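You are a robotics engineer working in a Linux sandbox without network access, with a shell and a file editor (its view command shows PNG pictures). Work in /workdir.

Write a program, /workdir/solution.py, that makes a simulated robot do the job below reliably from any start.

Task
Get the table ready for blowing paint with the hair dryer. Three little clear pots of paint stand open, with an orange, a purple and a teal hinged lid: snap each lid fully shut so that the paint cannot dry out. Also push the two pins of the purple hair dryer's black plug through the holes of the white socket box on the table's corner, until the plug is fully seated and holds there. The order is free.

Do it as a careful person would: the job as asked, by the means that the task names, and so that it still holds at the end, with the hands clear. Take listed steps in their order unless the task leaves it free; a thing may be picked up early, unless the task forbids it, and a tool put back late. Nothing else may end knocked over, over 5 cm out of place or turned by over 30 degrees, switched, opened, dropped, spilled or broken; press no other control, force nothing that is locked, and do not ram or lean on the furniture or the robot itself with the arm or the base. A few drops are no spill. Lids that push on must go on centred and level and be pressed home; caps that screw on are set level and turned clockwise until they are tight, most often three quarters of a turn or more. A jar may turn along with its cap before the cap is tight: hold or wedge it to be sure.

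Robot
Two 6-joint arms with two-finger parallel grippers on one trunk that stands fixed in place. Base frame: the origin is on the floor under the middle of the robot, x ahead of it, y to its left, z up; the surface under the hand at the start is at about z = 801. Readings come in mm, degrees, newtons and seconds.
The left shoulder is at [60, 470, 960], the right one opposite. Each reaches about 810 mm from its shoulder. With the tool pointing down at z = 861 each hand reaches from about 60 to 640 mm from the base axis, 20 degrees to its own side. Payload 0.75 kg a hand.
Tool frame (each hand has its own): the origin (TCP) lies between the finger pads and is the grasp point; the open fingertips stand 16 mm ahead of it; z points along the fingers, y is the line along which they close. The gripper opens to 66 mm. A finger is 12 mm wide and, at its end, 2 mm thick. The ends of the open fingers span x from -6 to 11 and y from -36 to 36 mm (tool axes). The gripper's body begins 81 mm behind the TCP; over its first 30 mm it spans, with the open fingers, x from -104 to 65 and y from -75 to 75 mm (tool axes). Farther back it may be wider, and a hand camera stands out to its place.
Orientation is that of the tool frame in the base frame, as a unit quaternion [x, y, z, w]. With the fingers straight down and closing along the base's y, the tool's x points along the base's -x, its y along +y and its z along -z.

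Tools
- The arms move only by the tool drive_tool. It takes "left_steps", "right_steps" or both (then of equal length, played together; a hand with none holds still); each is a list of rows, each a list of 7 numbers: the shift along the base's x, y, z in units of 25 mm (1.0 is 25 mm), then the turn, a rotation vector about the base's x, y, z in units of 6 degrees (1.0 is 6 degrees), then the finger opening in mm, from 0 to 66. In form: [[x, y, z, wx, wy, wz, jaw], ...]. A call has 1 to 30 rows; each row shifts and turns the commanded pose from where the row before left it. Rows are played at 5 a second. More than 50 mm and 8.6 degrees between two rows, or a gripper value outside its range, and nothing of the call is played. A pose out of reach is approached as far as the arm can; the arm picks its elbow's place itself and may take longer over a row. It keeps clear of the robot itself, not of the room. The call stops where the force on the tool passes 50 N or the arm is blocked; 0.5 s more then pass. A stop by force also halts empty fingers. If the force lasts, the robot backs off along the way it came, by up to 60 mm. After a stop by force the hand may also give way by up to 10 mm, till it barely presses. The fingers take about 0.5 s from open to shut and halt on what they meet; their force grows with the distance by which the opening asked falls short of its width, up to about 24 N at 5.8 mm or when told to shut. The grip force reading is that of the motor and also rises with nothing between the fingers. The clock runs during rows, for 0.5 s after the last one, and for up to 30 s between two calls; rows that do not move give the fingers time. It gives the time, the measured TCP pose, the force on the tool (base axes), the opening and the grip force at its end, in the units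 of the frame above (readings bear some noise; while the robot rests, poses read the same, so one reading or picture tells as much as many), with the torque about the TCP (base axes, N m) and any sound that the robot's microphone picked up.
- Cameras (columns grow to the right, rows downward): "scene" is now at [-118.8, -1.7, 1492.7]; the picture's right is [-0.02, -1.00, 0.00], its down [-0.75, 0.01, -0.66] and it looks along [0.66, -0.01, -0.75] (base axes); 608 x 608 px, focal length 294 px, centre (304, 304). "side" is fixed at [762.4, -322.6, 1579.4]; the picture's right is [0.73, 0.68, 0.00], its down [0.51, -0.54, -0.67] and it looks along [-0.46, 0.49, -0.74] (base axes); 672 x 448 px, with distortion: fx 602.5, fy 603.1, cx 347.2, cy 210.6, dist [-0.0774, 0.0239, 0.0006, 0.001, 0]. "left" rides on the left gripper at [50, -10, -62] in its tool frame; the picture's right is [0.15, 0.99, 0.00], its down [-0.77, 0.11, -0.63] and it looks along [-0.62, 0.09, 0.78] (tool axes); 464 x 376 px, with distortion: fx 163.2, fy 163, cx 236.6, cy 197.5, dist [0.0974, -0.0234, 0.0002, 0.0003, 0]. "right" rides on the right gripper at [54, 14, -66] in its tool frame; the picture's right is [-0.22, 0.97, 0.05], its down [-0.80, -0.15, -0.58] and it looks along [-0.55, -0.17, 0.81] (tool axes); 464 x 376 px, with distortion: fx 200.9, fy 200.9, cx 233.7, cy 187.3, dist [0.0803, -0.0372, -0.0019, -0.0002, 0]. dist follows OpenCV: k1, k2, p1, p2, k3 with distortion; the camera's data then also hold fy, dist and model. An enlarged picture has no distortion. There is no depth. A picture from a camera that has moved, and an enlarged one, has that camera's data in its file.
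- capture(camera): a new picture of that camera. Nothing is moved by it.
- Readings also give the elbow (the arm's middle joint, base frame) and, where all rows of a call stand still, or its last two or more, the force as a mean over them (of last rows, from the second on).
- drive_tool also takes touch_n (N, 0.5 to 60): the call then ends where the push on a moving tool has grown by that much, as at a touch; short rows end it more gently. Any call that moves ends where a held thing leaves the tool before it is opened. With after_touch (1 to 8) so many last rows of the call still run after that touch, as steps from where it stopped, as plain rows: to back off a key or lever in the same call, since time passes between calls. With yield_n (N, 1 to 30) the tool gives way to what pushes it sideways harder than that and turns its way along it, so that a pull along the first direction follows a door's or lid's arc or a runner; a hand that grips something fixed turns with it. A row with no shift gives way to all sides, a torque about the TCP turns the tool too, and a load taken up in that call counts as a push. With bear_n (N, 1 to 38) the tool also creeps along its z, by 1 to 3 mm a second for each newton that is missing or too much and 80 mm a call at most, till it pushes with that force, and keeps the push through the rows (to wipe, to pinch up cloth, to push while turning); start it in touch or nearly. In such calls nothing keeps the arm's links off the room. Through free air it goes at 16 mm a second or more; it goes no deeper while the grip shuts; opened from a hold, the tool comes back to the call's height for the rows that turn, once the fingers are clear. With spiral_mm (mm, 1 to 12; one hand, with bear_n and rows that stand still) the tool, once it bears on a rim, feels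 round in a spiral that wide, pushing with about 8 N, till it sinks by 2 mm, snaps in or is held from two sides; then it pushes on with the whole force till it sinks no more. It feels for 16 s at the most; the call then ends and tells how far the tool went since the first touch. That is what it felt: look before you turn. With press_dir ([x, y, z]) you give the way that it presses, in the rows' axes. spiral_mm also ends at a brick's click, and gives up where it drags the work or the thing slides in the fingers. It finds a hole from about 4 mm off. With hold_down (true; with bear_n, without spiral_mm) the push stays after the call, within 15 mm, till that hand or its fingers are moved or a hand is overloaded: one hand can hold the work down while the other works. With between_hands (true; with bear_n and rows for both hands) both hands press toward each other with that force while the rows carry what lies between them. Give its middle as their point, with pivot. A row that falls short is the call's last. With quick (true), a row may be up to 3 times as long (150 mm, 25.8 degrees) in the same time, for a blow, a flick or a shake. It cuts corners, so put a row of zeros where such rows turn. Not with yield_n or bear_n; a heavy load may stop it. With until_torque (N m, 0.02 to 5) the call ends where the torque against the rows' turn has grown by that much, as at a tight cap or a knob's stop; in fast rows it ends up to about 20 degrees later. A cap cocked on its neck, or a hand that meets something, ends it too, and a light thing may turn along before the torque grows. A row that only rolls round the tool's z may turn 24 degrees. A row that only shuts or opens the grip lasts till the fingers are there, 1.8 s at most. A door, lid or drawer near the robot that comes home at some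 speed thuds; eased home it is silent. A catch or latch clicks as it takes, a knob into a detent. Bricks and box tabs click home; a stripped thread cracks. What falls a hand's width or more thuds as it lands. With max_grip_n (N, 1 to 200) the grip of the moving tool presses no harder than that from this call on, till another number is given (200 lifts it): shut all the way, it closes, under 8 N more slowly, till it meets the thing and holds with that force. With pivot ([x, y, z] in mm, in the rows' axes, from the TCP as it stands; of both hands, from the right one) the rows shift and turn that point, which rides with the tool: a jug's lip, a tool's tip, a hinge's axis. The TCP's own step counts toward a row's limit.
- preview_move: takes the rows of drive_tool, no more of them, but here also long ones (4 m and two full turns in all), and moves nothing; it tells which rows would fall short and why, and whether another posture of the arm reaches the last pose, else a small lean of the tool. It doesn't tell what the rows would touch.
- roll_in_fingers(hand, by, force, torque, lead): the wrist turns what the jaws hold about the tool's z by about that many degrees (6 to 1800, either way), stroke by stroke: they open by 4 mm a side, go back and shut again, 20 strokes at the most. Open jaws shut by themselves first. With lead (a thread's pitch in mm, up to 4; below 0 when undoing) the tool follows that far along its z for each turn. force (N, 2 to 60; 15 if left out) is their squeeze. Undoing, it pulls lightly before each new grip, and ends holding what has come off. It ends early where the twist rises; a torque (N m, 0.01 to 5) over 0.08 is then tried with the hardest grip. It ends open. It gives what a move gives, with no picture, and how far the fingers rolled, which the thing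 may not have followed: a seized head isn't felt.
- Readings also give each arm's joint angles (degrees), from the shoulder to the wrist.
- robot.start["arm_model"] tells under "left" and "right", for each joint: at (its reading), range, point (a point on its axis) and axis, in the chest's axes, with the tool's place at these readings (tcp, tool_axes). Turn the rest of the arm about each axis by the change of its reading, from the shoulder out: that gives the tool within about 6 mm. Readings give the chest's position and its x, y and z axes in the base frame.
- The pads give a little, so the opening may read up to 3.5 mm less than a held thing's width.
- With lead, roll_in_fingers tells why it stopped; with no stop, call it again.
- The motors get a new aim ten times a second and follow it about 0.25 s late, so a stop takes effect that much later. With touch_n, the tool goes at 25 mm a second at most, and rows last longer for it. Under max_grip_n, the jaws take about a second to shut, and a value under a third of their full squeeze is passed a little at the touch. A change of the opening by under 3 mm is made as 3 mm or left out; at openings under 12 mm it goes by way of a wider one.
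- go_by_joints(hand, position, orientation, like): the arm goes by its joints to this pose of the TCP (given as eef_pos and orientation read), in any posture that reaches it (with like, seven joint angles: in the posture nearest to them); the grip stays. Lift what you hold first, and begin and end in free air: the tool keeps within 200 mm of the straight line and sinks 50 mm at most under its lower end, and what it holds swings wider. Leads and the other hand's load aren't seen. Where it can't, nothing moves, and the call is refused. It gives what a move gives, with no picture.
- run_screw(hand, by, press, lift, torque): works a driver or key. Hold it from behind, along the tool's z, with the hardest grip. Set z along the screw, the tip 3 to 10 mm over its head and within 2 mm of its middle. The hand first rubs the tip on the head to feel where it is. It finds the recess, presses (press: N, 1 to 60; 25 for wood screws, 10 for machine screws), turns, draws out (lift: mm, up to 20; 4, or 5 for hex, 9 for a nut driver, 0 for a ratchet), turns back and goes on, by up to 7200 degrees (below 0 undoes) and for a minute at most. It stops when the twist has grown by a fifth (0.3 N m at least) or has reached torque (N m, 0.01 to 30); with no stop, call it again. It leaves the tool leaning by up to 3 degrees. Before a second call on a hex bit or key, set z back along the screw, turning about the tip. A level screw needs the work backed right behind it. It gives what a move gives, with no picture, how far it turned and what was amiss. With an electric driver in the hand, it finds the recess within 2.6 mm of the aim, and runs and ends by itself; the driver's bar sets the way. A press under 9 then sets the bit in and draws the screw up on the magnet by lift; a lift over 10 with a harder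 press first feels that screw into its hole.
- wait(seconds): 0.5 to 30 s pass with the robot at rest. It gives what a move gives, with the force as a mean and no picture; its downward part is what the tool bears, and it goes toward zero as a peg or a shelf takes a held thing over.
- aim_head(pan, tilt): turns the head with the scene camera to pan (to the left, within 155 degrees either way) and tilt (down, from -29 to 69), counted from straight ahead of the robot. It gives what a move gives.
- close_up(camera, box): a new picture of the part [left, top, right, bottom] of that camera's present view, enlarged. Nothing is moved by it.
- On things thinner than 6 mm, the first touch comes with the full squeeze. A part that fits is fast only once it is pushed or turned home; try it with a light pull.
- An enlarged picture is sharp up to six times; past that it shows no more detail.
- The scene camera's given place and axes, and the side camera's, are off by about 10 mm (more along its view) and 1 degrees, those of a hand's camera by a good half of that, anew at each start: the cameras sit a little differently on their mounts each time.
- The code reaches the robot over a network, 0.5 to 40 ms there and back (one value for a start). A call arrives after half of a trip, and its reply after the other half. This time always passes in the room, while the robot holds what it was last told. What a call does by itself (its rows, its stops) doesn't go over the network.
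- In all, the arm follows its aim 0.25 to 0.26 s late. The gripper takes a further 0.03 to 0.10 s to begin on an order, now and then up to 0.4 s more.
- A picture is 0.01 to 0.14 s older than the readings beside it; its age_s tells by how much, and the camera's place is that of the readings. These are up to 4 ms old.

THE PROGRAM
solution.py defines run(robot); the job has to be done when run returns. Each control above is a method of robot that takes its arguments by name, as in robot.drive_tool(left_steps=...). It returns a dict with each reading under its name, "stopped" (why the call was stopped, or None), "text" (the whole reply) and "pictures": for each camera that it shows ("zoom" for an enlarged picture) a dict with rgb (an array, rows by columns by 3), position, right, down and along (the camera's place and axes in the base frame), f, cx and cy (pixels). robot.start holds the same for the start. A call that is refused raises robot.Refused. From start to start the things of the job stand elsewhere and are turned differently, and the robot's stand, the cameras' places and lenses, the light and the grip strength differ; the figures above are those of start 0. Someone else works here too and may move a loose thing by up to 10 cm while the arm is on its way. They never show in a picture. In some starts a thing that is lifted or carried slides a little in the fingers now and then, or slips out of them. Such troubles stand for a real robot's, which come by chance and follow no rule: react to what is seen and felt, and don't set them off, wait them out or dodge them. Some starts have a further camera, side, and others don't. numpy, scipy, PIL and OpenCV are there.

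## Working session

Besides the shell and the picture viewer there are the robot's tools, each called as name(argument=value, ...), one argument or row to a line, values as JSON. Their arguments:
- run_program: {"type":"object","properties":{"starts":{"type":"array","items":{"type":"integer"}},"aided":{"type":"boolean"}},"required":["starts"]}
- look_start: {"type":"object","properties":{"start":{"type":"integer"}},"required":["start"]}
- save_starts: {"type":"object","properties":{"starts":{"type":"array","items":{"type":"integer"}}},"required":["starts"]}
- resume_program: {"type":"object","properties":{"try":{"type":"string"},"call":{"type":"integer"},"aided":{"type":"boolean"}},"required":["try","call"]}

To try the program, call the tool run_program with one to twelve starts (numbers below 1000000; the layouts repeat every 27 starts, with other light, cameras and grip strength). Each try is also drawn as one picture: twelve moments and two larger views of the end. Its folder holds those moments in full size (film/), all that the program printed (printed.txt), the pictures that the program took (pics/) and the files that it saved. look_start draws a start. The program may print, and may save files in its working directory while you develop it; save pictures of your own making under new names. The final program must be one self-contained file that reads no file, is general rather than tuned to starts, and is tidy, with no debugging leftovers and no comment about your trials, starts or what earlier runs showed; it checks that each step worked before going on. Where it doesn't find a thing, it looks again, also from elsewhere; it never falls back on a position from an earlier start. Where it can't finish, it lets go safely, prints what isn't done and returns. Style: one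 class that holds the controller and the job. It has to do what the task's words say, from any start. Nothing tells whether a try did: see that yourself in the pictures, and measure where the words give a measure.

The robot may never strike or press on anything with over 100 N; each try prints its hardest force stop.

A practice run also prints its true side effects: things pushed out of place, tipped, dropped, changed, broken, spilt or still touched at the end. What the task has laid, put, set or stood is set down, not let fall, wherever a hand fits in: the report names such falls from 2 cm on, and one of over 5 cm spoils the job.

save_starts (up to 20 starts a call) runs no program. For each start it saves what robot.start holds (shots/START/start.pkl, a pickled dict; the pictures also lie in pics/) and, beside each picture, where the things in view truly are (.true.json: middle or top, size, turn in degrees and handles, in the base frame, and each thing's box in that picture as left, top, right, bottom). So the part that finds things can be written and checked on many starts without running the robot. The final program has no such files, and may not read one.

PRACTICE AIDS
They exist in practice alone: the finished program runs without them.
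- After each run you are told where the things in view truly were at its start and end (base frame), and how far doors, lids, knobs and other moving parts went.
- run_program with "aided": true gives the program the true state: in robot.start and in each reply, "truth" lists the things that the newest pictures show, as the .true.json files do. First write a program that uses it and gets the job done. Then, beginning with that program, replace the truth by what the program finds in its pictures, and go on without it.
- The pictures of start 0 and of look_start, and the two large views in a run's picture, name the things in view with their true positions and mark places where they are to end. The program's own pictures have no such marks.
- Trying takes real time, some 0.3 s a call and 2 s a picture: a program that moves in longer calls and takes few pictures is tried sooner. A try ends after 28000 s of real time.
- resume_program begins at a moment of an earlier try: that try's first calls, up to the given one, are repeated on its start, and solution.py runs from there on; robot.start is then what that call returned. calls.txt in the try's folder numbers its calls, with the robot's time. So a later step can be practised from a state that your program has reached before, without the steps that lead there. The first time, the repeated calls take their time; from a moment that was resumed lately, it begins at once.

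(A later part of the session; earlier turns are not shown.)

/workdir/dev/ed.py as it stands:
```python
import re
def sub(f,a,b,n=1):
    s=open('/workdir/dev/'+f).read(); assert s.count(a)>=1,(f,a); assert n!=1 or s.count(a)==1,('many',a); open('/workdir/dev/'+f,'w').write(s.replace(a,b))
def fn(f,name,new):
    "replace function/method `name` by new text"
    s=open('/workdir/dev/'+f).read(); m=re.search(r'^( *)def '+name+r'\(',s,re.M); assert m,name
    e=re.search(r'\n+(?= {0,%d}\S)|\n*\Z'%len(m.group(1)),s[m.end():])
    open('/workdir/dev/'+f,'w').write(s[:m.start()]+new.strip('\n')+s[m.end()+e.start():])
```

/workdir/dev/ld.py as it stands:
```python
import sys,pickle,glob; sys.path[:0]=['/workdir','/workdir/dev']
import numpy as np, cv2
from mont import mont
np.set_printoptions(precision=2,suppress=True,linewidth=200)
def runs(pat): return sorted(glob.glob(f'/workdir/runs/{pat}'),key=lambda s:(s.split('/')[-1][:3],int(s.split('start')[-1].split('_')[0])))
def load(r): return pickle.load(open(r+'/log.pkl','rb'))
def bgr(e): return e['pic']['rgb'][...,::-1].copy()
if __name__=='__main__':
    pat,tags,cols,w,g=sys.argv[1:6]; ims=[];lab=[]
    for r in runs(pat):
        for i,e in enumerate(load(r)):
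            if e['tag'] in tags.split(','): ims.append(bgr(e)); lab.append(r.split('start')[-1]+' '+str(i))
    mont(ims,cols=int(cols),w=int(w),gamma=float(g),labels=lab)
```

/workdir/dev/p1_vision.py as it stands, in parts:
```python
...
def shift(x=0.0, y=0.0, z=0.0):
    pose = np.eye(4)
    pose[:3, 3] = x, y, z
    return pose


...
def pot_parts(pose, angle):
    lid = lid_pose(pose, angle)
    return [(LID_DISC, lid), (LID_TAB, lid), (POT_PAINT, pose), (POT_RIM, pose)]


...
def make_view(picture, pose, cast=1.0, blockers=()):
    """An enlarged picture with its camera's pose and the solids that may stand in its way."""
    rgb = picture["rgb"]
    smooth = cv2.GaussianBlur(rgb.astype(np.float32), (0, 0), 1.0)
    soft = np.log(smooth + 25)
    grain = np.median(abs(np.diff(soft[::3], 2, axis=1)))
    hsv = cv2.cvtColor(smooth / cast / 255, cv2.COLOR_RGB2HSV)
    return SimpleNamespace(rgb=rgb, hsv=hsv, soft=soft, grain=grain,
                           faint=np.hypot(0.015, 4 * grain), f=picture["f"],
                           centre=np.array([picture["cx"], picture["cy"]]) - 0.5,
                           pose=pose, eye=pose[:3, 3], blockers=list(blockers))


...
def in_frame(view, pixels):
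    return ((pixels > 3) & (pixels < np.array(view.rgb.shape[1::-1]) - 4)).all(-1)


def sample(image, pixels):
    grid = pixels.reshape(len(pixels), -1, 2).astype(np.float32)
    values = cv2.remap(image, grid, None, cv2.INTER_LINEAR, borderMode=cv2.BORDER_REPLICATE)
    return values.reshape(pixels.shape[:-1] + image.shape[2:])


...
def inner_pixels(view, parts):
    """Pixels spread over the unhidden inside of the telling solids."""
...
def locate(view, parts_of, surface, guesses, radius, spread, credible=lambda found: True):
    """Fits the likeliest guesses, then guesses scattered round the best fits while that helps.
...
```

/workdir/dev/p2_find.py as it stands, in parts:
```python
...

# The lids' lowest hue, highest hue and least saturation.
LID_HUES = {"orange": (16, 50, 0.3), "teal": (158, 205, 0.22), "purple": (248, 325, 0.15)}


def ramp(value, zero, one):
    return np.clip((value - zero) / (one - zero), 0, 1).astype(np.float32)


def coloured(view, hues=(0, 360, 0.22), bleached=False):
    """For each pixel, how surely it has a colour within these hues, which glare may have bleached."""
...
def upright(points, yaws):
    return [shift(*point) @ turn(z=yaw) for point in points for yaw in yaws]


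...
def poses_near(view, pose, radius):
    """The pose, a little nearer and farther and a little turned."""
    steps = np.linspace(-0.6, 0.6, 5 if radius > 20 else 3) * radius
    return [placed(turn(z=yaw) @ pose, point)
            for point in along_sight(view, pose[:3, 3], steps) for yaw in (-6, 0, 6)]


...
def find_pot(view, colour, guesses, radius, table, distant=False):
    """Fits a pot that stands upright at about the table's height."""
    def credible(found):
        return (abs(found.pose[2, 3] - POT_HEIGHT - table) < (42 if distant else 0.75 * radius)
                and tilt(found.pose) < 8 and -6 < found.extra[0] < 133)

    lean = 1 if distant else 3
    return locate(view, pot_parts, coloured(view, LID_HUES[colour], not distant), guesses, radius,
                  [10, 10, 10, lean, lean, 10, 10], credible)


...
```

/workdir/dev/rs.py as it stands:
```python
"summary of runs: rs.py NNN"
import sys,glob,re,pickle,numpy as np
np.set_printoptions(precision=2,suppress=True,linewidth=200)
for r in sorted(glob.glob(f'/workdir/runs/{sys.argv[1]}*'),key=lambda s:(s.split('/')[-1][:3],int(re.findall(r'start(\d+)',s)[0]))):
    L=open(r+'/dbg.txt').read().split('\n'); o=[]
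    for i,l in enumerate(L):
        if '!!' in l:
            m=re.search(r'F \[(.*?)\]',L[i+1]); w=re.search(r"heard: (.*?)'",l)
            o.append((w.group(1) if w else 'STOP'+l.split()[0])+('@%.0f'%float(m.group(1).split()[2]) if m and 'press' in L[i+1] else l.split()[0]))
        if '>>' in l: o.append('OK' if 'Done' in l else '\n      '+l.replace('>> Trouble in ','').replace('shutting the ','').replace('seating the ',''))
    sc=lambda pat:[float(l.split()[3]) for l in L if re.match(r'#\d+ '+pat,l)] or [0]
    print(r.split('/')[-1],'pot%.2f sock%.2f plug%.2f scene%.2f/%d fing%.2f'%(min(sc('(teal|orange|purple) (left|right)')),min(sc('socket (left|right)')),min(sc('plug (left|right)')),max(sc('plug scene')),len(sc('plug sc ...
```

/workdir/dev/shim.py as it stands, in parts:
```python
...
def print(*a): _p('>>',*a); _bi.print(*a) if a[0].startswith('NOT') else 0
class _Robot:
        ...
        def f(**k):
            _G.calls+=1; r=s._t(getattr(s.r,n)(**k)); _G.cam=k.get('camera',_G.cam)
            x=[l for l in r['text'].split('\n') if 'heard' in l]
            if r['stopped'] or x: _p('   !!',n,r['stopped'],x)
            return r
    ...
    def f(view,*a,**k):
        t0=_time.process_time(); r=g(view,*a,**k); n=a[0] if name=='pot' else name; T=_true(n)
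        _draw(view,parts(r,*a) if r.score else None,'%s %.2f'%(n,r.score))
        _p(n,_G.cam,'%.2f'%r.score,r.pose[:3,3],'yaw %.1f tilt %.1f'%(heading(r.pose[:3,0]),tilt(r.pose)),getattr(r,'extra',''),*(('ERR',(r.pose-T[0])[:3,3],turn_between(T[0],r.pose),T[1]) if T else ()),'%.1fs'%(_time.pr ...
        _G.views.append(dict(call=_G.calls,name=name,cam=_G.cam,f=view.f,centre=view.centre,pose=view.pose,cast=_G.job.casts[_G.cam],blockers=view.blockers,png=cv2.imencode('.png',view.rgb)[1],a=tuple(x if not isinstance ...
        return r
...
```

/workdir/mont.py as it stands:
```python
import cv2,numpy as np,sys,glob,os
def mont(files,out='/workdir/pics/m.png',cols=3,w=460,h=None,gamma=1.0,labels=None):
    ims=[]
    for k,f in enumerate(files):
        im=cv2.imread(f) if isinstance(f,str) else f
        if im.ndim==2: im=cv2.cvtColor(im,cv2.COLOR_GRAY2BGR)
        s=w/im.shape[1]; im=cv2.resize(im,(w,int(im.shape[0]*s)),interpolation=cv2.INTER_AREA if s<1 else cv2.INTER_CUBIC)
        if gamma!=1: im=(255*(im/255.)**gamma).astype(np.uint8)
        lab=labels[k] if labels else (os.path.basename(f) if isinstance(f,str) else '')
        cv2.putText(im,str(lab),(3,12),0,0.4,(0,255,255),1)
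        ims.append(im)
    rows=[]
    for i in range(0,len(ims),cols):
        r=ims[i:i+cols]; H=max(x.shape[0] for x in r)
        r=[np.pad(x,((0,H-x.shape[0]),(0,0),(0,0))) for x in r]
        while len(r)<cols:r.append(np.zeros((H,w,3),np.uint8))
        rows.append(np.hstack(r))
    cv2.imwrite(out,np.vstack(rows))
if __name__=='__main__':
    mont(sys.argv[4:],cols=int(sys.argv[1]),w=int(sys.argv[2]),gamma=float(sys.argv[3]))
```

run_program(
  starts=[777001,999007,32],
  aided=true,
)

```text
start 777001: the program ran to its end; ended at 181 s after 135 calls; force stops 4, the hardest at 59 N; side effects: none; picture: runs/027_start777001/film.png
truly, at the start (base frame, mm): orange pot lid middle [450.0, 103.0, 860.0], turned to 108.5 degrees (shut 0.0, open 130.0); purple pot lid middle [524.0, 191.0, 860.0], turned to 107.1 degrees (shut 0.0, open 130.0); teal pot lid middle [407.0, 207.0, 861.0], turned to 100.0 degrees (shut 0.0, open 130.0); hair dryer plug middle [493.0, -172.0, 813.0], turned -100.0 degrees; table socket middle [348.0, -260.0, 826.0], turned 88.0 degrees; bottle cap middle [386.0, 373.0, 940.0], turned 102.0 degrees; timer dial middle [380.0, 95.0, 839.0], turned to 0.0 degrees (shut 0.0, open 355.0); red paint bottle middle [386.0, 373.0, 868.0], turned 102.0 degrees; bottle cap middle [389.0, 477.0, 940.0], turned 101.0 degrees; kitchen timer middle [380.0, 95.0, 809.0], turned 98.0 degrees; teal-lidded pot middle [432.0, 229.0, 812.0], turned 131.0 degrees; yellow paint bottle middle [389.0, 477.0, 868.0], turned 101.0 degrees; orange-lidded pot middle [487.0, 99.0, 812.0], turned 85.0 degrees; hair dryer middle [612.0, -38.0, 815.0], turned 96.0 degrees; bottle cap middle [405.0, 564.0, 940.0], turned 139.0 degrees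; purple-lidded pot middle [560.0, 195.0, 812.0], turned 96.0 degrees
truly, at the end (base frame, mm): orange pot lid middle [468.0, 92.0, 834.0], turned to -0.0 degrees (shut 0.0, open 130.0); purple pot lid middle [559.0, 194.0, 834.0], turned to -0.0 degrees (shut 0.0, open 130.0); teal pot lid middle [429.0, 226.0, 834.0], turned to -0.0 degrees (shut 0.0, open 130.0); hair dryer plug middle [493.0, -172.0, 813.0], turned -100.0 degrees; table socket middle [348.0, -260.0, 826.0], turned 88.0 degrees; bottle cap middle [389.0, 477.0, 940.0], turned 101.0 degrees; bottle cap middle [405.0, 564.0, 940.0], turned 139.0 degrees; bottle cap middle [386.0, 373.0, 940.0], turned 102.0 degrees; bottle cap middle [359.0, 702.0, 940.0], turned 51.0 degrees; yellow paint bottle middle [389.0, 477.0, 868.0], turned 101.0 degrees; blue paint bottle middle [405.0, 564.0, 868.0], turned 139.0 degrees; bottle cap middle [444.0, 727.0, 940.0], turned 49.0 degrees; red paint bottle middle [386.0, 373.0, 868.0], turned 102.0 degrees; green paint bottle middle [359.0, 702.0, 868.0], turned 51.0 degrees; black paint bottle middle [444.0, 727.0, 868.0], turned 49.0 degrees; teal-lidded pot middle [428.0, 225.0, 812.0], turned 132.0 degrees
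truly, parts that move: orange pot lid turns from 0 (shut) to 130 (open) degrees: 108.5 at the start, -0 to 108.5 on the way, -0 at the end; purple pot lid turns from 0 (shut) to 130 (open) degrees: 107.1 at the start, -0 to 107.1 on the way, -0 at the end; teal pot lid turns from 0 (shut) to 130 (open) degrees: 100 at the start, -0 to 100 on the way, -0 at the end; timer dial turns from 0 (shut) to 355 (open) degrees: 0 at the start, 0 to 0 on the way, 0 at the end; hair dryer switch slides from 0 (shut) to 16 (open) mm: -0 at the start, -0 to -0 on the way, -0 at the end

start 999007: the program ran to its end; ended at 239 s after 168 calls; force stops 1, the hardest at 55 N; side effects: none; picture: runs/027_start999007/film.png
truly, at the start (base frame, mm): orange pot lid middle [477.0, 133.0, 877.0], turned to 100.0 degrees (shut 0.0, open 130.0); purple pot lid middle [578.0, 163.0, 876.0], turned to 108.6 degrees (shut 0.0, open 130.0); teal pot lid middle [450.0, 192.0, 877.0], turned to 100.0 degrees (shut 0.0, open 130.0); hair dryer plug middle [453.0, -184.0, 829.0], turned -121.0 degrees; table socket middle [350.0, -244.0, 842.0], turned 89.0 degrees; bottle cap middle [421.0, 399.0, 956.0], turned 139.0 degrees; timer dial middle [357.0, 24.0, 856.0], turned to 0.0 degrees (shut 0.0, open 355.0); kitchen timer middle [357.0, 24.0, 825.0], turned 58.0 degrees; red paint bottle middle [421.0, 399.0, 884.0], turned 139.0 degrees; teal-lidded pot middle [479.0, 208.0, 828.0], turned 120.0 degrees; bottle cap middle [355.0, 552.0, 956.0], turned 129.0 degrees; orange-lidded pot middle [500.0, 110.0, 828.0], turned 46.0 degrees; hair dryer middle [609.0, -17.0, 831.0], turned 97.0 degrees; yellow paint bottle middle [355.0, 552.0, 884.0], turned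 129.0 degrees; hair dryer cord middle [544.0, -178.0, 813.0]; bottle cap middle [427.0, 599.0, 956.0], turned 97.0 degrees
truly, at the end (base frame, mm): orange pot lid middle [491.0, 116.0, 850.0], turned to -0.0 degrees (shut 0.0, open 130.0); purple pot lid middle [605.0, 181.0, 850.0], turned to -0.0 degrees (shut 0.0, open 130.0); teal pot lid middle [476.0, 206.0, 850.0], turned to -0.0 degrees (shut 0.0, open 130.0); hair dryer plug middle [453.0, -184.0, 829.0], turned -121.0 degrees; table socket middle [350.0, -244.0, 842.0], turned 89.0 degrees; bottle cap middle [355.0, 552.0, 956.0], turned 129.0 degrees; bottle cap middle [421.0, 399.0, 956.0], turned 139.0 degrees; bottle cap middle [427.0, 599.0, 956.0], turned 97.0 degrees; bottle cap middle [349.0, 640.0, 956.0], turned 67.0 degrees; yellow paint bottle middle [355.0, 552.0, 884.0], turned 129.0 degrees; red paint bottle middle [421.0, 399.0, 884.0], turned 139.0 degrees; blue paint bottle middle [427.0, 599.0, 884.0], turned 97.0 degrees; green paint bottle middle [349.0, 640.0, 884.0], turned 67.0 degrees; bottle cap middle [428.0, 773.0, 956.0], turned 97.0 degrees; black paint bottle middle [428.0, 773.0, 884.0], turned 97.0 degrees; teal-lidded pot middle [474.0, 205.0, 828.0], turned 119.0 degrees
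truly, parts that move: orange pot lid turns from 0 (shut) to 130 (open) degrees: 100 at the start, -0 to 100 on the way, -0 at the end; purple pot lid turns from 0 (shut) to 130 (open) degrees: 108.6 at the start, -0 to 108.6 on the way, -0 at the end; teal pot lid turns from 0 (shut) to 130 (open) degrees: 100 at the start, -0 to 118.1 on the way, -0 at the end; timer dial turns from 0 (shut) to 355 (open) degrees: 0 at the start, 0 to 0 on the way, 0 at the end; hair dryer switch slides from 0 (shut) to 16 (open) mm: -0 at the start, -0 to -0 on the way, -0 at the end

start 32: the program ran to its end; ended at 148 s after 106 calls; force stops 1, the hardest at 50 N; side effects: none; picture: runs/027_start32/film.png
truly, at the start (base frame, mm): orange pot lid middle [445.0, 124.0, 865.0], turned to 89.9 degrees (shut 0.0, open 130.0); purple pot lid middle [574.0, 165.0, 863.0], turned to 107.4 degrees (shut 0.0, open 130.0); teal pot lid middle [397.0, 228.0, 865.0], turned to 96.4 degrees (shut 0.0, open 130.0); hair dryer plug middle [488.0, -186.0, 817.0], turned -137.0 degrees; table socket middle [380.0, -270.0, 829.0], turned 91.0 degrees; timer dial middle [381.0, 82.0, 843.0], turned to 0.0 degrees (shut 0.0, open 355.0); bottle cap middle [375.0, 380.0, 944.0], turned 128.0 degrees; kitchen timer middle [381.0, 82.0, 812.0], turned 149.0 degrees; hair dryer middle [632.0, -34.0, 819.0], turned 99.0 degrees; hair dryer cord middle [588.0, -159.0, 800.0]; orange-lidded pot middle [473.0, 121.0, 815.0], turned 84.0 degrees; red paint bottle middle [375.0, 380.0, 872.0], turned 128.0 degrees; teal-lidded pot middle [413.0, 201.0, 815.0], turned 32.0 degrees; hair dryer switch middle [658.0, -85.0, 844.0], slid to -0.0 (shut 0.0, open 16.0); bottle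 cap middle [356.0, 517.0, 944.0], turned 130.0 degrees; bottle cap middle [436.0, 545.0, 944.0], turned 106.0 degrees
truly, at the end (base frame, mm): orange pot lid middle [471.0, 120.0, 837.0], turned to -0.0 degrees (shut 0.0, open 130.0); purple pot lid middle [606.0, 169.0, 837.0], turned to -0.0 degrees (shut 0.0, open 130.0); teal pot lid middle [412.0, 201.0, 837.0], turned to -0.0 degrees (shut 0.0, open 130.0); hair dryer plug middle [488.0, -186.0, 817.0], turned -137.0 degrees; table socket middle [380.0, -270.0, 829.0], turned 91.0 degrees; bottle cap middle [356.0, 517.0, 944.0], turned 130.0 degrees; bottle cap middle [436.0, 545.0, 944.0], turned 106.0 degrees; bottle cap middle [375.0, 380.0, 944.0], turned 128.0 degrees; bottle cap middle [343.0, 699.0, 944.0], turned 27.0 degrees; yellow paint bottle middle [356.0, 517.0, 872.0], turned 130.0 degrees; blue paint bottle middle [436.0, 545.0, 872.0], turned 106.0 degrees; bottle cap middle [427.0, 741.0, 944.0], turned 62.0 degrees; red paint bottle middle [375.0, 380.0, 872.0], turned 128.0 degrees; green paint bottle middle [343.0, 699.0, 872.0], turned 27.0 degrees; black paint bottle middle [427.0, 741.0, 872.0], turned 62.0 degrees; bottle cap middle [448.0, 833.0, 944.0], turned 121.0 degrees
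truly, parts that move: orange pot lid turns from 0 (shut) to 130 (open) degrees: 89.9 at the start, -0 to 89.9 on the way, -0 at the end; purple pot lid turns from 0 (shut) to 130 (open) degrees: 107.4 at the start, -0 to 107.4 on the way, -0 at the end; teal pot lid turns from 0 (shut) to 130 (open) degrees: 96.4 at the start, -0 to 96.4 on the way, -0 at the end; timer dial turns from 0 (shut) to 355 (open) degrees: 0 at the start, 0 to 0 on the way, 0 at the end; hair dryer switch slides from 0 (shut) to 16 (open) mm: -0 at the start, -0 to -0 on the way, -0 at the end
```

```bash
cd /workdir && python dev/rs.py 027 | cut -c1-260; grep -h -A1 press_lid runs/027_*/dbg.txt | sed -E 's/ +/ /g' | grep -v '^--' | cut -c1-100
```

```text
027_start32 pot0.64 sock0.00 plug0.00 scene0.00/1 fing0.69 ins [] click@42 OK STOP#69#69 click#70 OK click@42 OK
027_start777001 pot0.77 sock0.00 plug0.00 scene0.00/1 fing0.67 ins [] click@44 OK STOP#67#67 STOP#85#85 click#103 OK click#130 OK
027_start999007 pot0.47 sock0.00 plug0.00 scene0.00/1 fing0.61 ins [] click@44 OK 
      #94 teal: the lid did not snap shut. click@12 OK click#164 OK
#30 press_lid push 0.0 miss [ 2.1 -1.2 4. ] F [ 2.2 -1.6 8.8] lean 13 
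#31 press push 4 miss [ 0.2 -0.2 0.9] F [ 2.3 -1.8 10.2] lean 13 
#62 press_lid push 0.0 miss [0.3 0.3 0.7] F [-7.3 8.1 2.1] lean 12 
#63 press push 4 miss [-1.1 -0.2 -1.1] F [-6.6 7.9 5. ] lean 12 
#95 press_lid push 0.0 miss [0.4 0.9 3.5] F [-12.9 7.1 5.1] lean 21 
#96 press push 4 miss [-0.5 -0.2 0.8] F [-16.8 10.3 5.9] lean 21 
#29 press_lid push 0.0 miss [-0.1 -2.1 0.4] F [ 2.6 -1.4 6.3] lean 12 
#30 press push 4 miss [ 0. -0.6 -0.9] F [-1.4 1.5 9.3] lean 12 
#61 press_lid push 0.0 miss [-1.3 1.2 0.5] F [ 14.7 -13.2 8.9] lean 12 
#62 press push 4 miss [-0.2 0.5 0.9] F [ 9. -8.8 9.1] lean 12 
#79 press_lid push 0.0 miss [0. 0.4 0.6] F [ 6.8 -7.7 7.6] lean 12 
#80 press push 4 miss [0. 0.1 0.7] F [-3.6 3.1 7.1] lean 12 
#97 press_lid push 0.0 miss [ 0.2 0.7 -0.6] F [-5.9 4.5 4.3] lean 12 
#98 press push 4 miss [-0.1 -0.1 0.5] F [-11.4 11.6 4.5] lean 12 
#124 press_lid push 0.0 miss [-0.2 -0.6 1.8] F [-0.4 -0.1 6.5] lean 12 
#125 press push 4 miss [ 0.1 -0.1 0.8] F [-5.6 3.9 6. ] lean 12 
#34 press_lid push 0.0 miss [ 0.5 -0.1 1.2] F [ 5.6 -3.7 7.2] lean 12 
#35 press push 4 miss [ 0.4 -0.2 0.6] F [10. -8.5 12.1] lean 12 
#59 press_lid push 0.0 miss [ 0.2 -0.2 0.2] F [ 1.6 -1.8 4.9] lean 12 
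#60 press push 4 miss [-2.3 0.8 -5.2] F [-7.5 5. 2.1] lean 11 
#73 press_lid push 0.0 miss [0.6 0.5 0.1] F [ 4.4 -4.1 5.9] lean 12 
#74 press push 4 miss [-1.6 -0.2 -4. ] F [ 3.9 -3.9 6. ] lean 12 
#86 press_lid push 0.0 miss [-0.8 0.3 1.3] F [ 4.5 -2.9 5.3] lean 12 
#87 press push 4 miss [-1.6 0.1 -2.4] F [ 3.9 -2.2 4.9] lean 11 
#125 press_lid push 0.0 miss [ 2.9 -0.4 9.3] F [ 8.6 -3.4 21.1] lean 13 
#126 press push 4 miss [-1.3 0.1 1. ] F [-11.2 7.3 14.6] lean 13 
#159 press_lid push 0.0 miss [-0.1 0.7 4.5] F [-27.9 13.2 2.2] lean 20 
#160 press push 4 miss [-0.9 -0.3 0. ] F [ 24.8 -14.7 14.6] lean 20 
```

```bash
cd /workdir && cat > dev/sh.sh <<'EOF'
#!/bin/bash
# sh.sh run c0 c1 : log lines between calls
awk -v a=$2 -v b=$3 '{n=substr($1,2)+0; if(n>=a&&n<=b)print}' /workdir/runs/$1/dbg.txt | sed -E 's/\((left|right) hand\).*limit at/ at/; s/\(the readings.*\[/[/; s/ +/ /g' | cut -c1-135
EOF
chmod +x dev/sh.sh; dev/sh.sh 027_start999007 44 135 | grep -v -E 'press push (13|22|30|39|1) '; echo; dev/sh.sh 027_start777001 52 106 | grep -v -E 'press push (13|22|4) '
```

```text
#46 teal left 0.65 [496.7 221.9 846. ] yaw 179.1 tilt 7.3 [-3.5] ERR [18.5 13.8 -2. ] [ 9.6 2.1 149.4] 100.0 1.3s
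#49 teal left 0.53 [493. 221.5 849.6] yaw -179.2 tilt 5.6 [-2.1] ERR [14.7 13.4 1.6] [ 7. 3. 151.2] 100.0 1.0s
#52 teal left 0.56 [489.8 222.5 851.1] yaw -172.2 tilt 2.5 [-5.1] ERR [11.5 14.4 3.1] [ 3.3 0.9 158.3] 100.0 1.0s
#56 teal left 0.49 [487.1 221.2 859. ] yaw -169.4 tilt 2.3 [76.3] ERR [ 8.8 13.1 11. ] [ 1.7 2.8 161.2] 103.5 0.9s
#59 press_lid push 0.0 miss [ 0.2 -0.2 0.2] F [ 1.6 -1.8 4.9] lean 12 
#60 press push 4 miss [-2.3 0.8 -5.2] F [-7.5 5. 2.1] lean 11 
#61 press push 4 miss [-2.1 0.6 -3.7] F [-0.4 0.6 4.7] lean 11 
#65 teal left 0.56 [493.5 221.4 848.3] yaw -149.4 tilt 2.6 [1.6] ERR [15.3 13.3 0.3] [ -3.7 1.6 -178.8] 117.7 1.8s
#68 teal left 0.47 [489.5 222.2 850.5] yaw -146.9 tilt 3.2 [3.] ERR [11.2 14.1 2.5] [ -4.8 0.7 -176.3] 117.7 0.8s
#73 press_lid push 0.0 miss [0.6 0.5 0.1] F [ 4.4 -4.1 5.9] lean 12 
#74 press push 4 miss [-1.6 -0.2 -4. ] F [ 3.9 -3.9 6. ] lean 12 
#75 press push 4 miss [-2.3 0.1 -3.3] F [ 3.9 -3.3 5.6] lean 12 
#76 press push 4 miss [-2. 0.4 -4.1] F [ 4.2 -2.7 6.2] lean 12 
#80 teal left 0.64 [492.8 223.2 845.3] yaw -151.8 tilt 5.1 [4.5] ERR [15.5 16.1 -2.7] [ -7.9 -0.5 178.6] 117.7 1.0s
#84 teal left 0.48 [488.9 221.4 847.5] yaw -151.9 tilt 4.2 [3.6] ERR [11.7 14.3 -0.5] [ -6.2 2. 178.5] 117.7 0.8s
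#86 press_lid push 0.0 miss [-0.8 0.3 1.3] F [ 4.5 -2.9 5.3] lean 12 
#87 press push 4 miss [-1.6 0.1 -2.4] F [ 3.9 -2.2 4.9] lean 11 
#88 press push 4 miss [-2.7 0.6 -2.5] F [ 4. -4.3 6.1] lean 11 
#89 press push 4 miss [-2. 0.9 -3.2] F [ 2.8 -3.3 5.4] lean 11 
#94 teal left 0.57 [490.4 221.9 842.8] yaw -153.6 tilt 6.3 [6.3] ERR [14. 14.1 -5.2] [ -9.5 -2.7 177.4] 118.1 0.9s
#94 >> Trouble in teal: the lid did not snap shut.
#97 socket scene 0.11 [382.3 41.4 842.5] yaw 85.1 tilt 0.7 [] ERR [ 32.3 285.4 -10.5] [ 0.3 0.7 -3.8] 0 0.7s
#98 socket scene 0.63 [ 344. -218.6 889.9] yaw 90.3 tilt 0.8 [] ERR [-6. 25.4 36.9] [-0.3 -0.7 1.3] 0 1.2s
#99 orange scene 0.07 [312. 62.6 835.6] yaw 159.1 tilt 1.3 [61.8] ERR [-178.4 -55.1 -12.4] [ 0.8 -1.6 -157.5] -0.0 1.0s
#100 orange scene 0.57 [477.1 141.6 884.4] yaw 114.4 tilt 0.6 [2.7] ERR [-13.4 23.9 36.4] [ 0.7 0.3 157.8] -0.0 1.2s
#101 orange scene 0.79 [479.1 142.4 882.4] yaw -44.2 tilt 1.8 [3.2] ERR [-11.3 24.7 34.4] [ 0. 1.8 -0.8] -0.0 1.3s
#102 teal scene 0.63 [462.4 231.5 884.8] yaw 28.9 tilt 0.6 [120.] ERR [-14. 23.7 36.8] [ 0.2 -0.6 0.3] 118.1 1.7s
#103 purple scene 0.66 [624.9 211.4 860.7] yaw 25.1 tilt 2.6 [109.8] ERR [13.1 35.5 12.7] [-2.2 1.5 3.5] 108.6 1.3s
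#106 teal left 0.80 [485.1 222.2 858.8] yaw 29.2 tilt 0.3 [119.5] ERR [ 8.7 14.4 10.8] [-0.2 0.2 0.6] 118.1 0.9s
#109 teal left 0.76 [483.2 219.4 860.8] yaw 29.3 tilt 0.4 [118.2] ERR [ 6.7 11.6 12.8] [-0.1 -0.4 0.7] 118.1 0.6s
#115 teal left 0.83 [483.3 219.7 856.7] yaw 29.7 tilt 1.2 [16.2] ERR [ 6.9 11.9 8.7] [-0.4 1.2 1.1] 15.4 0.5s
#120 teal left 0.91 [485.7 221.1 848.1] yaw 20.3 tilt 1.1 [32.7] ERR [ 9.3 13.3 0.1] [-1.1 0.2 -8.3] 15.4 0.4s
#125 press_lid push 0.0 miss [ 2.9 -0.4 9.3] F [ 8.6 -3.4 21.1] lean 13 
#126 press push 4 miss [-1.3 0.1 1. ] F [-11.2 7.3 14.6] lean 13 
#130 !! drive_tool None ['heard: click']
#135 teal left 0.80 [480.8 218.2 856.5] yaw 29.5 tilt 1.6 [1.2] ERR [ 6.3 13.4 8.5] [-0.3 1.6 0.9] -0.0 0.6s
#135 >> Done: teal.

#52 orange left 0.79 [485.5 92.6 841.7] yaw -5.7 tilt 1.5 [10.9] ERR [-3.1 -5.5 9.7] [ 0.1 1.5 -1.7] 10.4 0.6s
#56 orange left 0.86 [486.8 93. 841. ] yaw -6.0 tilt 0.8 [12.4] ERR [-1.8 -5.2 9. ] [ 0.2 0.7 -2. ] 10.4 0.5s
#61 press_lid push 0.0 miss [-1.3 1.2 0.5] F [ 14.7 -13.2 8.9] lean 12 
#65 press push 30 miss [-3.4 0.5 0.7] F [ 14.9 -10.6 37.2] lean 11 
#66 press push 39 miss [-7.5 1.2 1. ] F [-20.2 22.8 38.5] lean 9 
#67 !! drive_tool stopped in row 2 at 50 N []
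#70 orange left 0.84 [477.6 91.3 843.8] yaw -4.4 tilt 0.7 [5.7] ERR [-2.1 -5.3 11.8] [ 0.7 0.1 -1.5] 3.9 0.5s
#74 orange left 0.81 [477.8 91.5 843. ] yaw -4.8 tilt 0.2 [5.5] ERR [-1.8 -5.2 11. ] [-0.2 -0. -1.9] 3.9 0.4s
#79 press_lid push 0.0 miss [0. 0.4 0.6] F [ 6.8 -7.7 7.6] lean 12 
#83 press push 30 miss [-2.9 1. 0.6] F [-12.6 14.4 33.1] lean 10 
#84 press push 39 miss [-4.6 1.1 0.9] F [-12.2 15.2 41.4] lean 10 
#85 !! drive_tool stopped in row 2 at 50 N []
#88 orange left 0.79 [470.4 88.6 845.3] yaw -1.9 tilt 1.7 [4.1] ERR [-1.3 -5.1 13.3] [-0.6 1.6 -1.3] 3.9 0.5s
#92 orange left 0.79 [471.3 89.1 845.6] yaw -2.4 tilt 1.6 [2.5] ERR [-0.4 -4.6 13.6] [-1.2 1. -1.8] 3.9 0.5s
#97 press_lid push 0.0 miss [ 0.2 0.7 -0.6] F [-5.9 4.5 4.3] lean 12 
#101 press push 30 miss [-2. 0.2 0.7] F [ 2.2 1.2 35.7] lean 10 
#102 press push 39 miss [-3.4 0.4 0.6] F [-3. 6.1 43.5] lean 10 
#103 !! drive_tool stopped in row 2 at 54 N ['heard: click']
#106 orange left 0.80 [466.1 88.5 849.3] yaw -1.1 tilt 1.7 [0.4] ERR [ 0.4 -3.8 17.3] [-0.8 1.5 -1.7] -0.0 0.5s
#106 >> Done: orange.
```

```bash
cd /workdir; dev/sh.sh 027_start999007 5 13; dev/sh.sh 026_start999007 5 13 | grep teal; cd runs/027_start999007; python ../../mont.py 3 420 0.8 $(ls v0[01]*_teal.jpg | tail -2) v046_teal.jpg v065_teal.jpg v120_teal.jpg v100_orange.jpg
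```

```text
#6 socket scene 0.11 [385.2 41.4 839.1] yaw 85.7 tilt 0.5 [] ERR [ 35.2 285.4 -13.9] [-0.3 0.3 -3.3] 0 0.7s
#7 socket scene 0.60 [ 343.8 -218.4 890.1] yaw 0.3 tilt 0.9 [] ERR [-6.2 25.6 37.1] [ 0.2 -0.9 -88.7] 0 1.8s
#8 orange scene 0.36 [544.7 147.1 832.2] yaw -18.7 tilt 0.7 [114.9] ERR [ 44.5 36.7 -15.8] [ 0.7 0.2 25.5] 100.0 1.8s
#9 orange scene 0.09 [315. 31.2 830.5] yaw -149.1 tilt 0.7 [61.4] ERR [-185.1 -79.2 -17.5] [ 0.8 -0.3 -104.9] 100.0 1.0s
#10 orange scene 0.68 [501.8 138.8 869.1] yaw -42.5 tilt 3.0 [101.2] ERR [ 1.7 28.4 21.1] [-1. 2.8 1.8] 100.0 1.8s
#11 teal scene 0.60 [505.2 247.8 838.2] yaw 27.2 tilt 3.4 [101.6] ERR [27. 39.7 -9.8] [-2.3 2.5 -2.2] 100.0 1.3s
#12 purple scene 0.67 [622.7 210.3 862.7] yaw 22.0 tilt 3.3 [110.4] ERR [10.9 34.4 14.7] [-1.1 3.1 0.3] 108.6 1.8s
#11 teal scene 0.59 [503.2 246.9 840.2] yaw 27.1 tilt 2.7 [100.7] ERR [25. 38.8 -7.8] [-1.5 2.3 -2.3] 100.0 1.4s
```

View /workdir/pics/m.png

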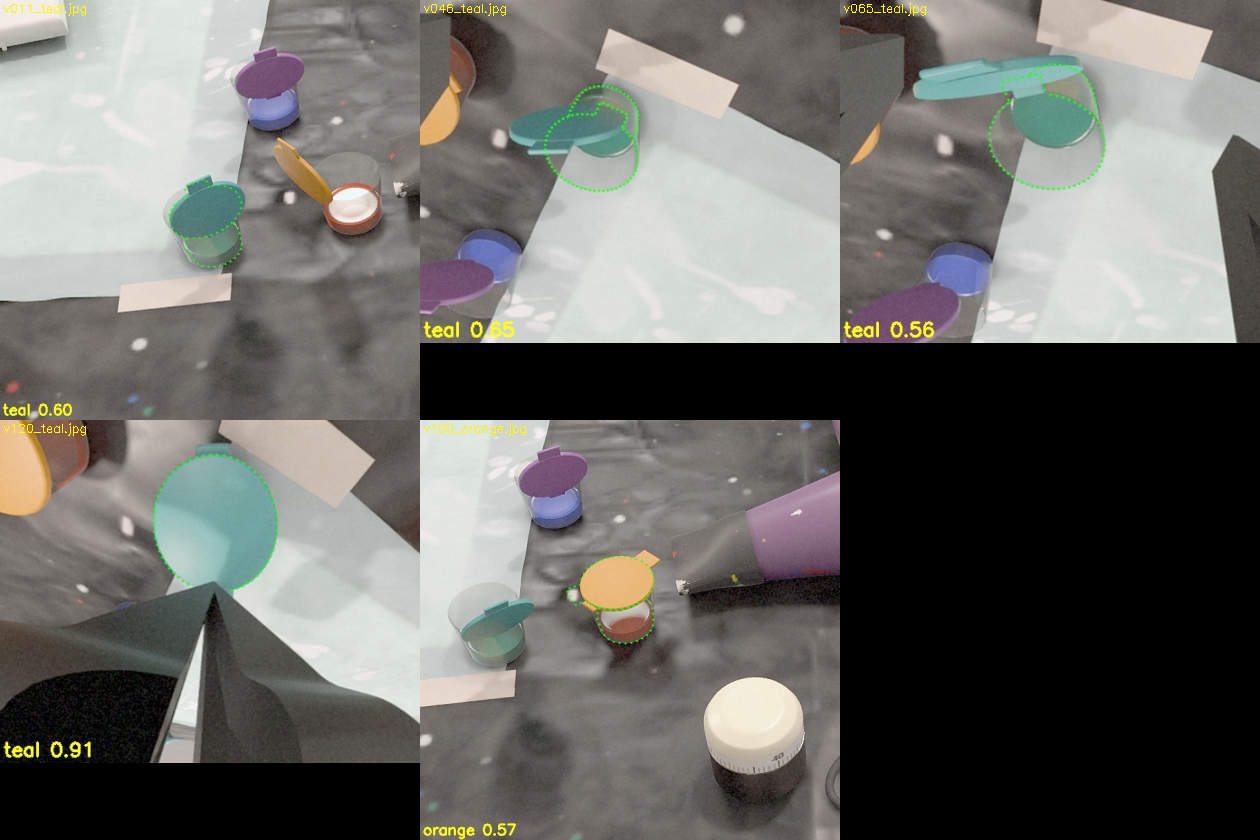

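```bash
cd /workdir; cat dev/lv.py; cat > dev/c1.py <<'EOF'
import sys,pickle; sys.path.insert(0,'/workdir'); from mont import mont
exec(open('/workdir/dev/p1_vision.py').read()+open('/workdir/dev/p2_find.py').read())
def views(run): return pickle.load(open(f'/workdir/runs/{run}/log.pkl','rb'))[1]
def mk(d):
    return make_view(dict(rgb=cv2.imdecode(d['png'],1),f=d['f'],cx=d['centre'][0]+.5,cy=d['centre'][1]+.5),d['pose'],d['cast'],d['blockers'])
if __name__=='__main__':
    ims=[]
    for d in views('027_start999007'):
        if d['call'] in (46,65):
            v=mk(d); print(d['cast'],v.hsv[330,300],v.hsv[200,330],v.hsv[120,150],v.hsv[150,220]); ims+=[v.rgb[...,::-1].copy()]+[(255*coloured(v,LID_HUES['teal'],b)).astype(np.uint8) for b in (0,1)]
    mont(ims,cols=3,w=380)
EOF
python dev/c1.py
```

```text
"logged views of shim runs"
from ld import *
import time
exec(open('/workdir/dev/p1_vision.py').read()+open('/workdir/dev/p2_find.py').read())
def views(pat,name,cams):
    for r in runs(pat):
        for e in load(r)[1]:
            if e['name']==name and e['cam'] in cams: e['run']=r.split('/')[-1]; yield e
def mk(e): return make_view(dict(rgb=cv2.imdecode(e['png'],1),f=e['f'],cx=e['centre'][0]+.5,cy=e['centre'][1]+.5),e['pose'],e['cast'],e['blockers'])
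def draw(v,parts,im=None,col=(0,255,0),gamma=0.6,sp=2.5):
    if im is None: im=(255*(v.rgb[...,::-1]/255.)**gamma).astype(np.uint8).copy()
    if parts:
      for p in outline(v,parts,sp).pixels:
        if np.abs(p).max()<5000: cv2.circle(im,(int(p[0]*16),int(p[1]*16)),14,col,-1,cv2.LINE_AA,4)
    return im
def crop(im,v,p,r=50):
    c=project(v,p); h=int(r*pixels_per_mm(v,p)); return cv2.getRectSubPix(im,(2*h,2*h),tuple(map(float,c.clip(0,np.array(im.shape[1::-1])-1))))
[1.0812575  0.97618705 0.9380832 ] [1.7056361e+02 1.6169114e-01 7.5875807e-01] [1.7148439e+02 1.4295101e-01 7.4387515e-01] [178.66545      0.58001596   0.20666629] [164.99644      0.68666166   0.3242614 ]
[1.0812575  0.97618705 0.9380832 ] [1.7543027e+02 1.3679163e-01 8.0208874e-01] [1.689240e+02 1.550085e-01 7.031627e-01] [5.4493233e+01 3.5908867e-02 2.0219813e-01] [162.9955       0.6674027    0.31190622]
```

View /workdir/pics/m.png

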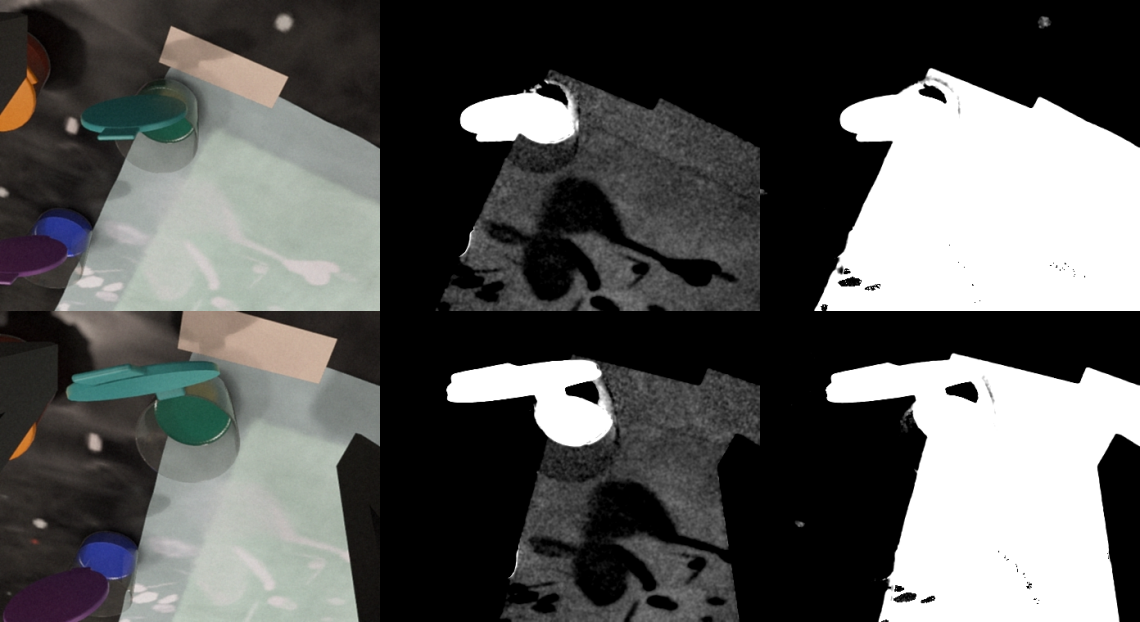

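```bash
cd /workdir/dev; python - <<'EOF'
from ed import *
sub('p2_find.py','return np.clip((value - zero) / (one - zero), 0, 1).astype(np.float32)','return np.clip((value.astype(np.float32) - zero) / (one - zero), 0, 1)')
EOF
cat ld.py; cat > c2.py <<'EOF'
from lv import *
import sys; sys.path.insert(0,'..'); from mont import mont
R=[]
for pat in ('018','019','020','021','026','027'):
  for e in views(pat,'pot',('left','right')):
    r=e['r']; T=e['T']
    if not r['score'] or T is None or abs(r['extra'][0]-T[1])>12 or norm((r['pose']-T[0])[:2,3])>30: continue
    v=mk(e); ins=inner_pixels(v,pot_parts(r['pose'],*r['extra'])); ins=ins[in_frame(v,ins)]
    s=[sample(coloured(v,LID_HUES[e['a'][0]],b),ins).mean() for b in (0,1)]
    R.append((s[1],s[0],e['run'],e['call'],e['a'][0],r['score'],np.median(sample(v.hsv,ins),0),np.median(sample(v.rgb.max(-1),ins)),e))
R.sort(key=lambda x:x[0]); print(len(R),np.percentile([x[0] for x in R],[0,1,2,5,10,50]))
for x in R[:14]: print('%.2f %.2f'%x[:2],*x[2:5],'%.2f'%x[5],x[6].round(2),x[7])
mont([mk(x[-1]).rgb[...,::-1].copy() for x in R[:8]],cols=4,w=280)
EOF
python c2.py
```

```text
import sys,pickle,glob; sys.path[:0]=['/workdir','/workdir/dev']
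import numpy as np, cv2
from mont import mont
np.set_printoptions(precision=2,suppress=True,linewidth=200)
def runs(pat): return sorted(glob.glob(f'/workdir/runs/{pat}'),key=lambda s:(s.split('/')[-1][:3],int(s.split('start')[-1].split('_')[0])))
def load(r): return pickle.load(open(r+'/log.pkl','rb'))
def bgr(e): return e['pic']['rgb'][...,::-1].copy()
if __name__=='__main__':
    pat,tags,cols,w,g=sys.argv[1:6]; ims=[];lab=[]
    for r in runs(pat):
        for i,e in enumerate(load(r)):
            if e['tag'] in tags.split(','): ims.append(bgr(e)); lab.append(r.split('start')[-1]+' '+str(i))
    mont(ims,cols=int(cols),w=int(w),gamma=float(g),labels=lab)Traceback (most recent call last):
  File "/workdir/dev/c2.py", line 11, in <module>
    R.sort(key=lambda x:x[0]); print(len(R),np.percentile([x[0] for x in R],[0,1,2,5,10,50]))
                                            ~~~~~~~~~~~~~^^^^^^^^^^^^^^^^^^^^^^^^^^^^^^^^^^^
    return _quantile_unchecked(
        a, q, axis, out, overwrite_input, method, keepdims, weights)
    return _ureduce(a,
                    func=_quantile_ureduce_func,
    ...<5 lines>...
                    overwrite_input=overwrite_input,
                    method=method)
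    r = func(a, **kwargs)
    result = _quantile(arr,
                       quantiles=q,
    ...<2 lines>...
                       out=out,
                       weights=wgt)
    slices_having_nans = np.isnan(arr[-1, ...])
                                  ~~~^^^^^^^^^
IndexError: index -1 is out of bounds for axis 0 with size 0
```

View /workdir/pics/m.png

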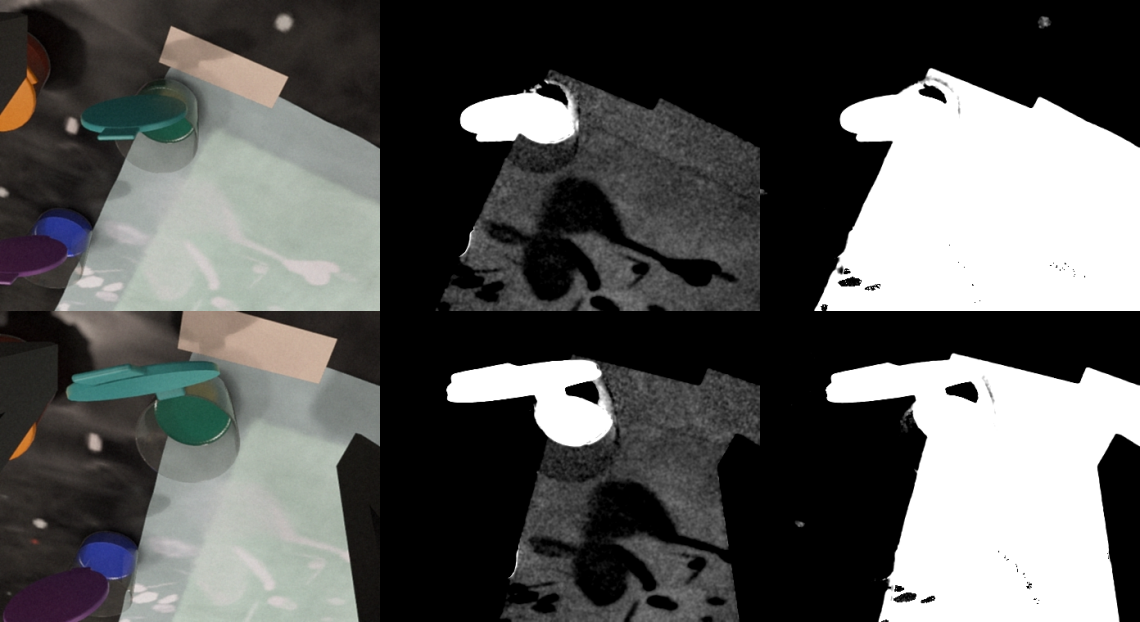

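```bash
cd /workdir/dev; sed -i "s/views(pat,/views(pat+'*',/" c2.py; python c2.py
```

```text
557 [0.58 0.73 0.8  0.94 0.99 1.  ]
0.58 0.58 026_start424243 83 purple 0.67 [264.46   0.15   0.54] 137.0
0.62 0.50 018_start15 231 orange 0.39 [46.69  0.29  0.9 ] 254.0
0.64 0.64 021_start424243 80 purple 0.70 [263.87   0.15   0.49] 123.0
0.72 0.72 026_start43 73 purple 0.74 [258.17   0.28   0.35] 84.0
0.72 0.72 019_start17 45 purple 0.65 [258.58   0.29   0.47] 112.0
0.73 0.73 020_start43 70 purple 0.76 [253.62   0.24   0.36] 87.0
0.74 0.74 020_start43 73 purple 0.82 [255.67   0.25   0.38] 93.0
0.75 0.75 018_start16 85 purple 0.56 [277.77   0.17   0.49] 126.0
0.76 0.76 018_start18 70 purple 0.51 [263.43   0.21   0.46] 110.5
0.78 0.78 026_start424243 80 purple 0.75 [267.51   0.18   0.52] 133.0
0.78 0.78 021_start424243 78 purple 0.73 [267.77   0.19   0.5 ] 125.0
0.80 0.80 026_start43 76 purple 0.82 [257.22   0.26   0.38] 91.0
0.83 0.83 019_start24 44 teal 0.74 [169.6    0.47   0.4 ] 101.0
0.83 0.83 018_start17 67 purple 0.63 [258.04   0.29   0.44] 108.0
```

View /workdir/pics/m.png

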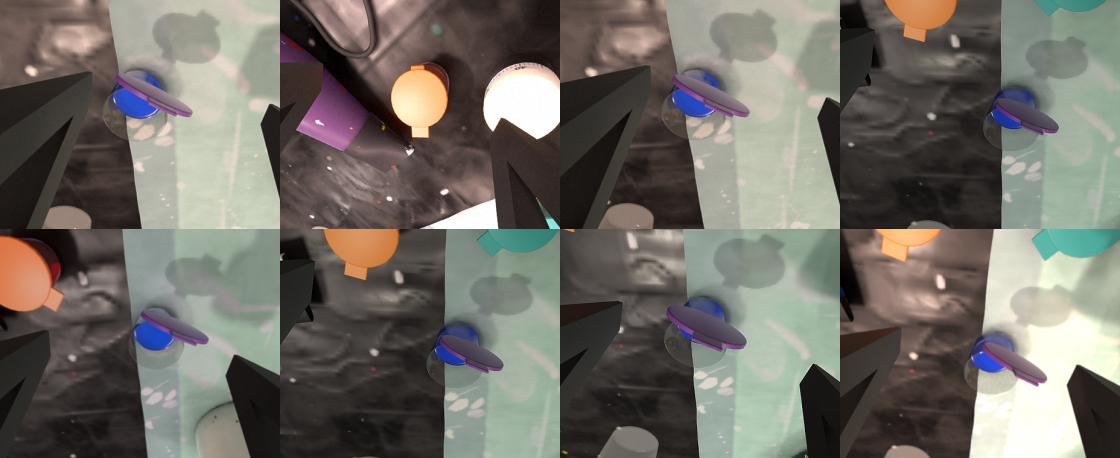

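```bash
cd /workdir/dev; python - <<'EOF'
from ed import *
sub('p2_find.py','''# The lids' lowest hue, highest hue and least saturation.
LID_HUES = {"orange": (16, 50, 0.3), "teal": (158, 205, 0.22), "purple": (248, 325, 0.15)}
''','''# The lids' lowest hue, highest hue and least saturation: from afar, and from straight above.
LID_HUES = {"orange": (16, 50, 0.3), "teal": (158, 205, 0.22), "purple": (248, 325, 0.15)}
NEAR_HUES = {"orange": (12, 54, 0.26), "teal": (154, 205, 0.27), "purple": (239, 330, 0.09)}
''')
sub('p2_find.py','''    lean = 1 if distant else 3
    return locate(view, pot_parts, coloured(view, LID_HUES[colour], not distant), guesses, radius,
''','''    lean, hues = (1, LID_HUES) if distant else (3, NEAR_HUES)
    return locate(view, pot_parts, coloured(view, hues[colour], not distant), guesses, radius,
''')
sub('p1_vision.py','''    hsv = cv2.cvtColor(smooth / cast / 255, cv2.COLOR_RGB2HSV)
''','''    untinted = smooth / cast
    untinted = np.where(smooth > 247, untinted.max(-1, keepdims=True), untinted)
    hsv = cv2.cvtColor(untinted / 255, cv2.COLOR_RGB2HSV)
''')
sub('c2.py','LID_HUES','NEAR_HUES')
EOF
python c2.py; cat > c3.py <<'EOF'
from lv import *
for e in views('027_start999007','pot',('left',)):
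    if e['call'] in (46,49,65,80):
        v=mk(e); T=e['T']; p=shift(25,20,-8)@T[0]; angles=(0, 8, 16, 28, 44, 60, 75, 90, 105)
        g=list(product(poses_near(v,p,45),[*angles,101]))+list(product(upright([p[:3,3]],range(0,360,12)),angles[::2]))
        r=find_pot(v,'teal',g,45,e['a'][3]); f=find_pot(v,'teal',[x for x in g if x[1]<10],45,e['a'][3]); print(e['call'],T[1],r.score,r.extra,'shut:',f.score,f.extra)
EOF
python c3.py
```

```text
557 [0.85 0.89 0.93 0.98 1.   1.  ]
0.85 0.85 026_start424243 83 purple 0.67 [264.46   0.15   0.54] 137.0
0.85 0.85 019_start24 44 teal 0.74 [169.6    0.47   0.4 ] 101.0
0.86 0.86 019_start17 45 purple 0.65 [258.58   0.29   0.47] 112.0
0.87 0.87 018_start18 70 purple 0.51 [263.43   0.21   0.46] 110.5
0.88 0.88 018_start16 85 purple 0.56 [277.77   0.17   0.49] 126.0
0.89 0.89 021_start424243 80 purple 0.70 [263.87   0.15   0.49] 123.0
0.89 0.89 020_start43 70 purple 0.76 [253.62   0.24   0.36] 87.0
0.90 0.59 018_start15 139 orange 0.39 [43.91  0.22  0.86] 244.0
0.90 0.90 026_start43 73 purple 0.74 [258.17   0.28   0.35] 84.0
0.91 0.61 018_start15 76 orange 0.42 [42.91  0.23  0.87] 244.0
0.92 0.92 018_start15 13 teal 0.75 [179.39   0.46   0.35] 85.5
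0.92 0.92 020_start43 73 purple 0.82 [255.67   0.25   0.38] 93.0
0.93 0.93 026_start999007 84 teal 0.73 [180.11   0.6    0.25] 61.0
0.94 0.94 026_start424243 80 purple 0.75 [267.51   0.18   0.52] 133.0
46 100.0 0.7811535433091457 [99.63] shut: 0.4337091051787356 [-1.13]
49 100.0 0.6973414569062434 [101.09] shut: 0.3515894299816228 [3.3]
65 117.7 0.7511560838465613 [118.95] shut: 0.34321817889689543 [5.66]
80 117.7 0.7529386624321479 [119.08] shut: 0.3823002260274477 [4.56]
```

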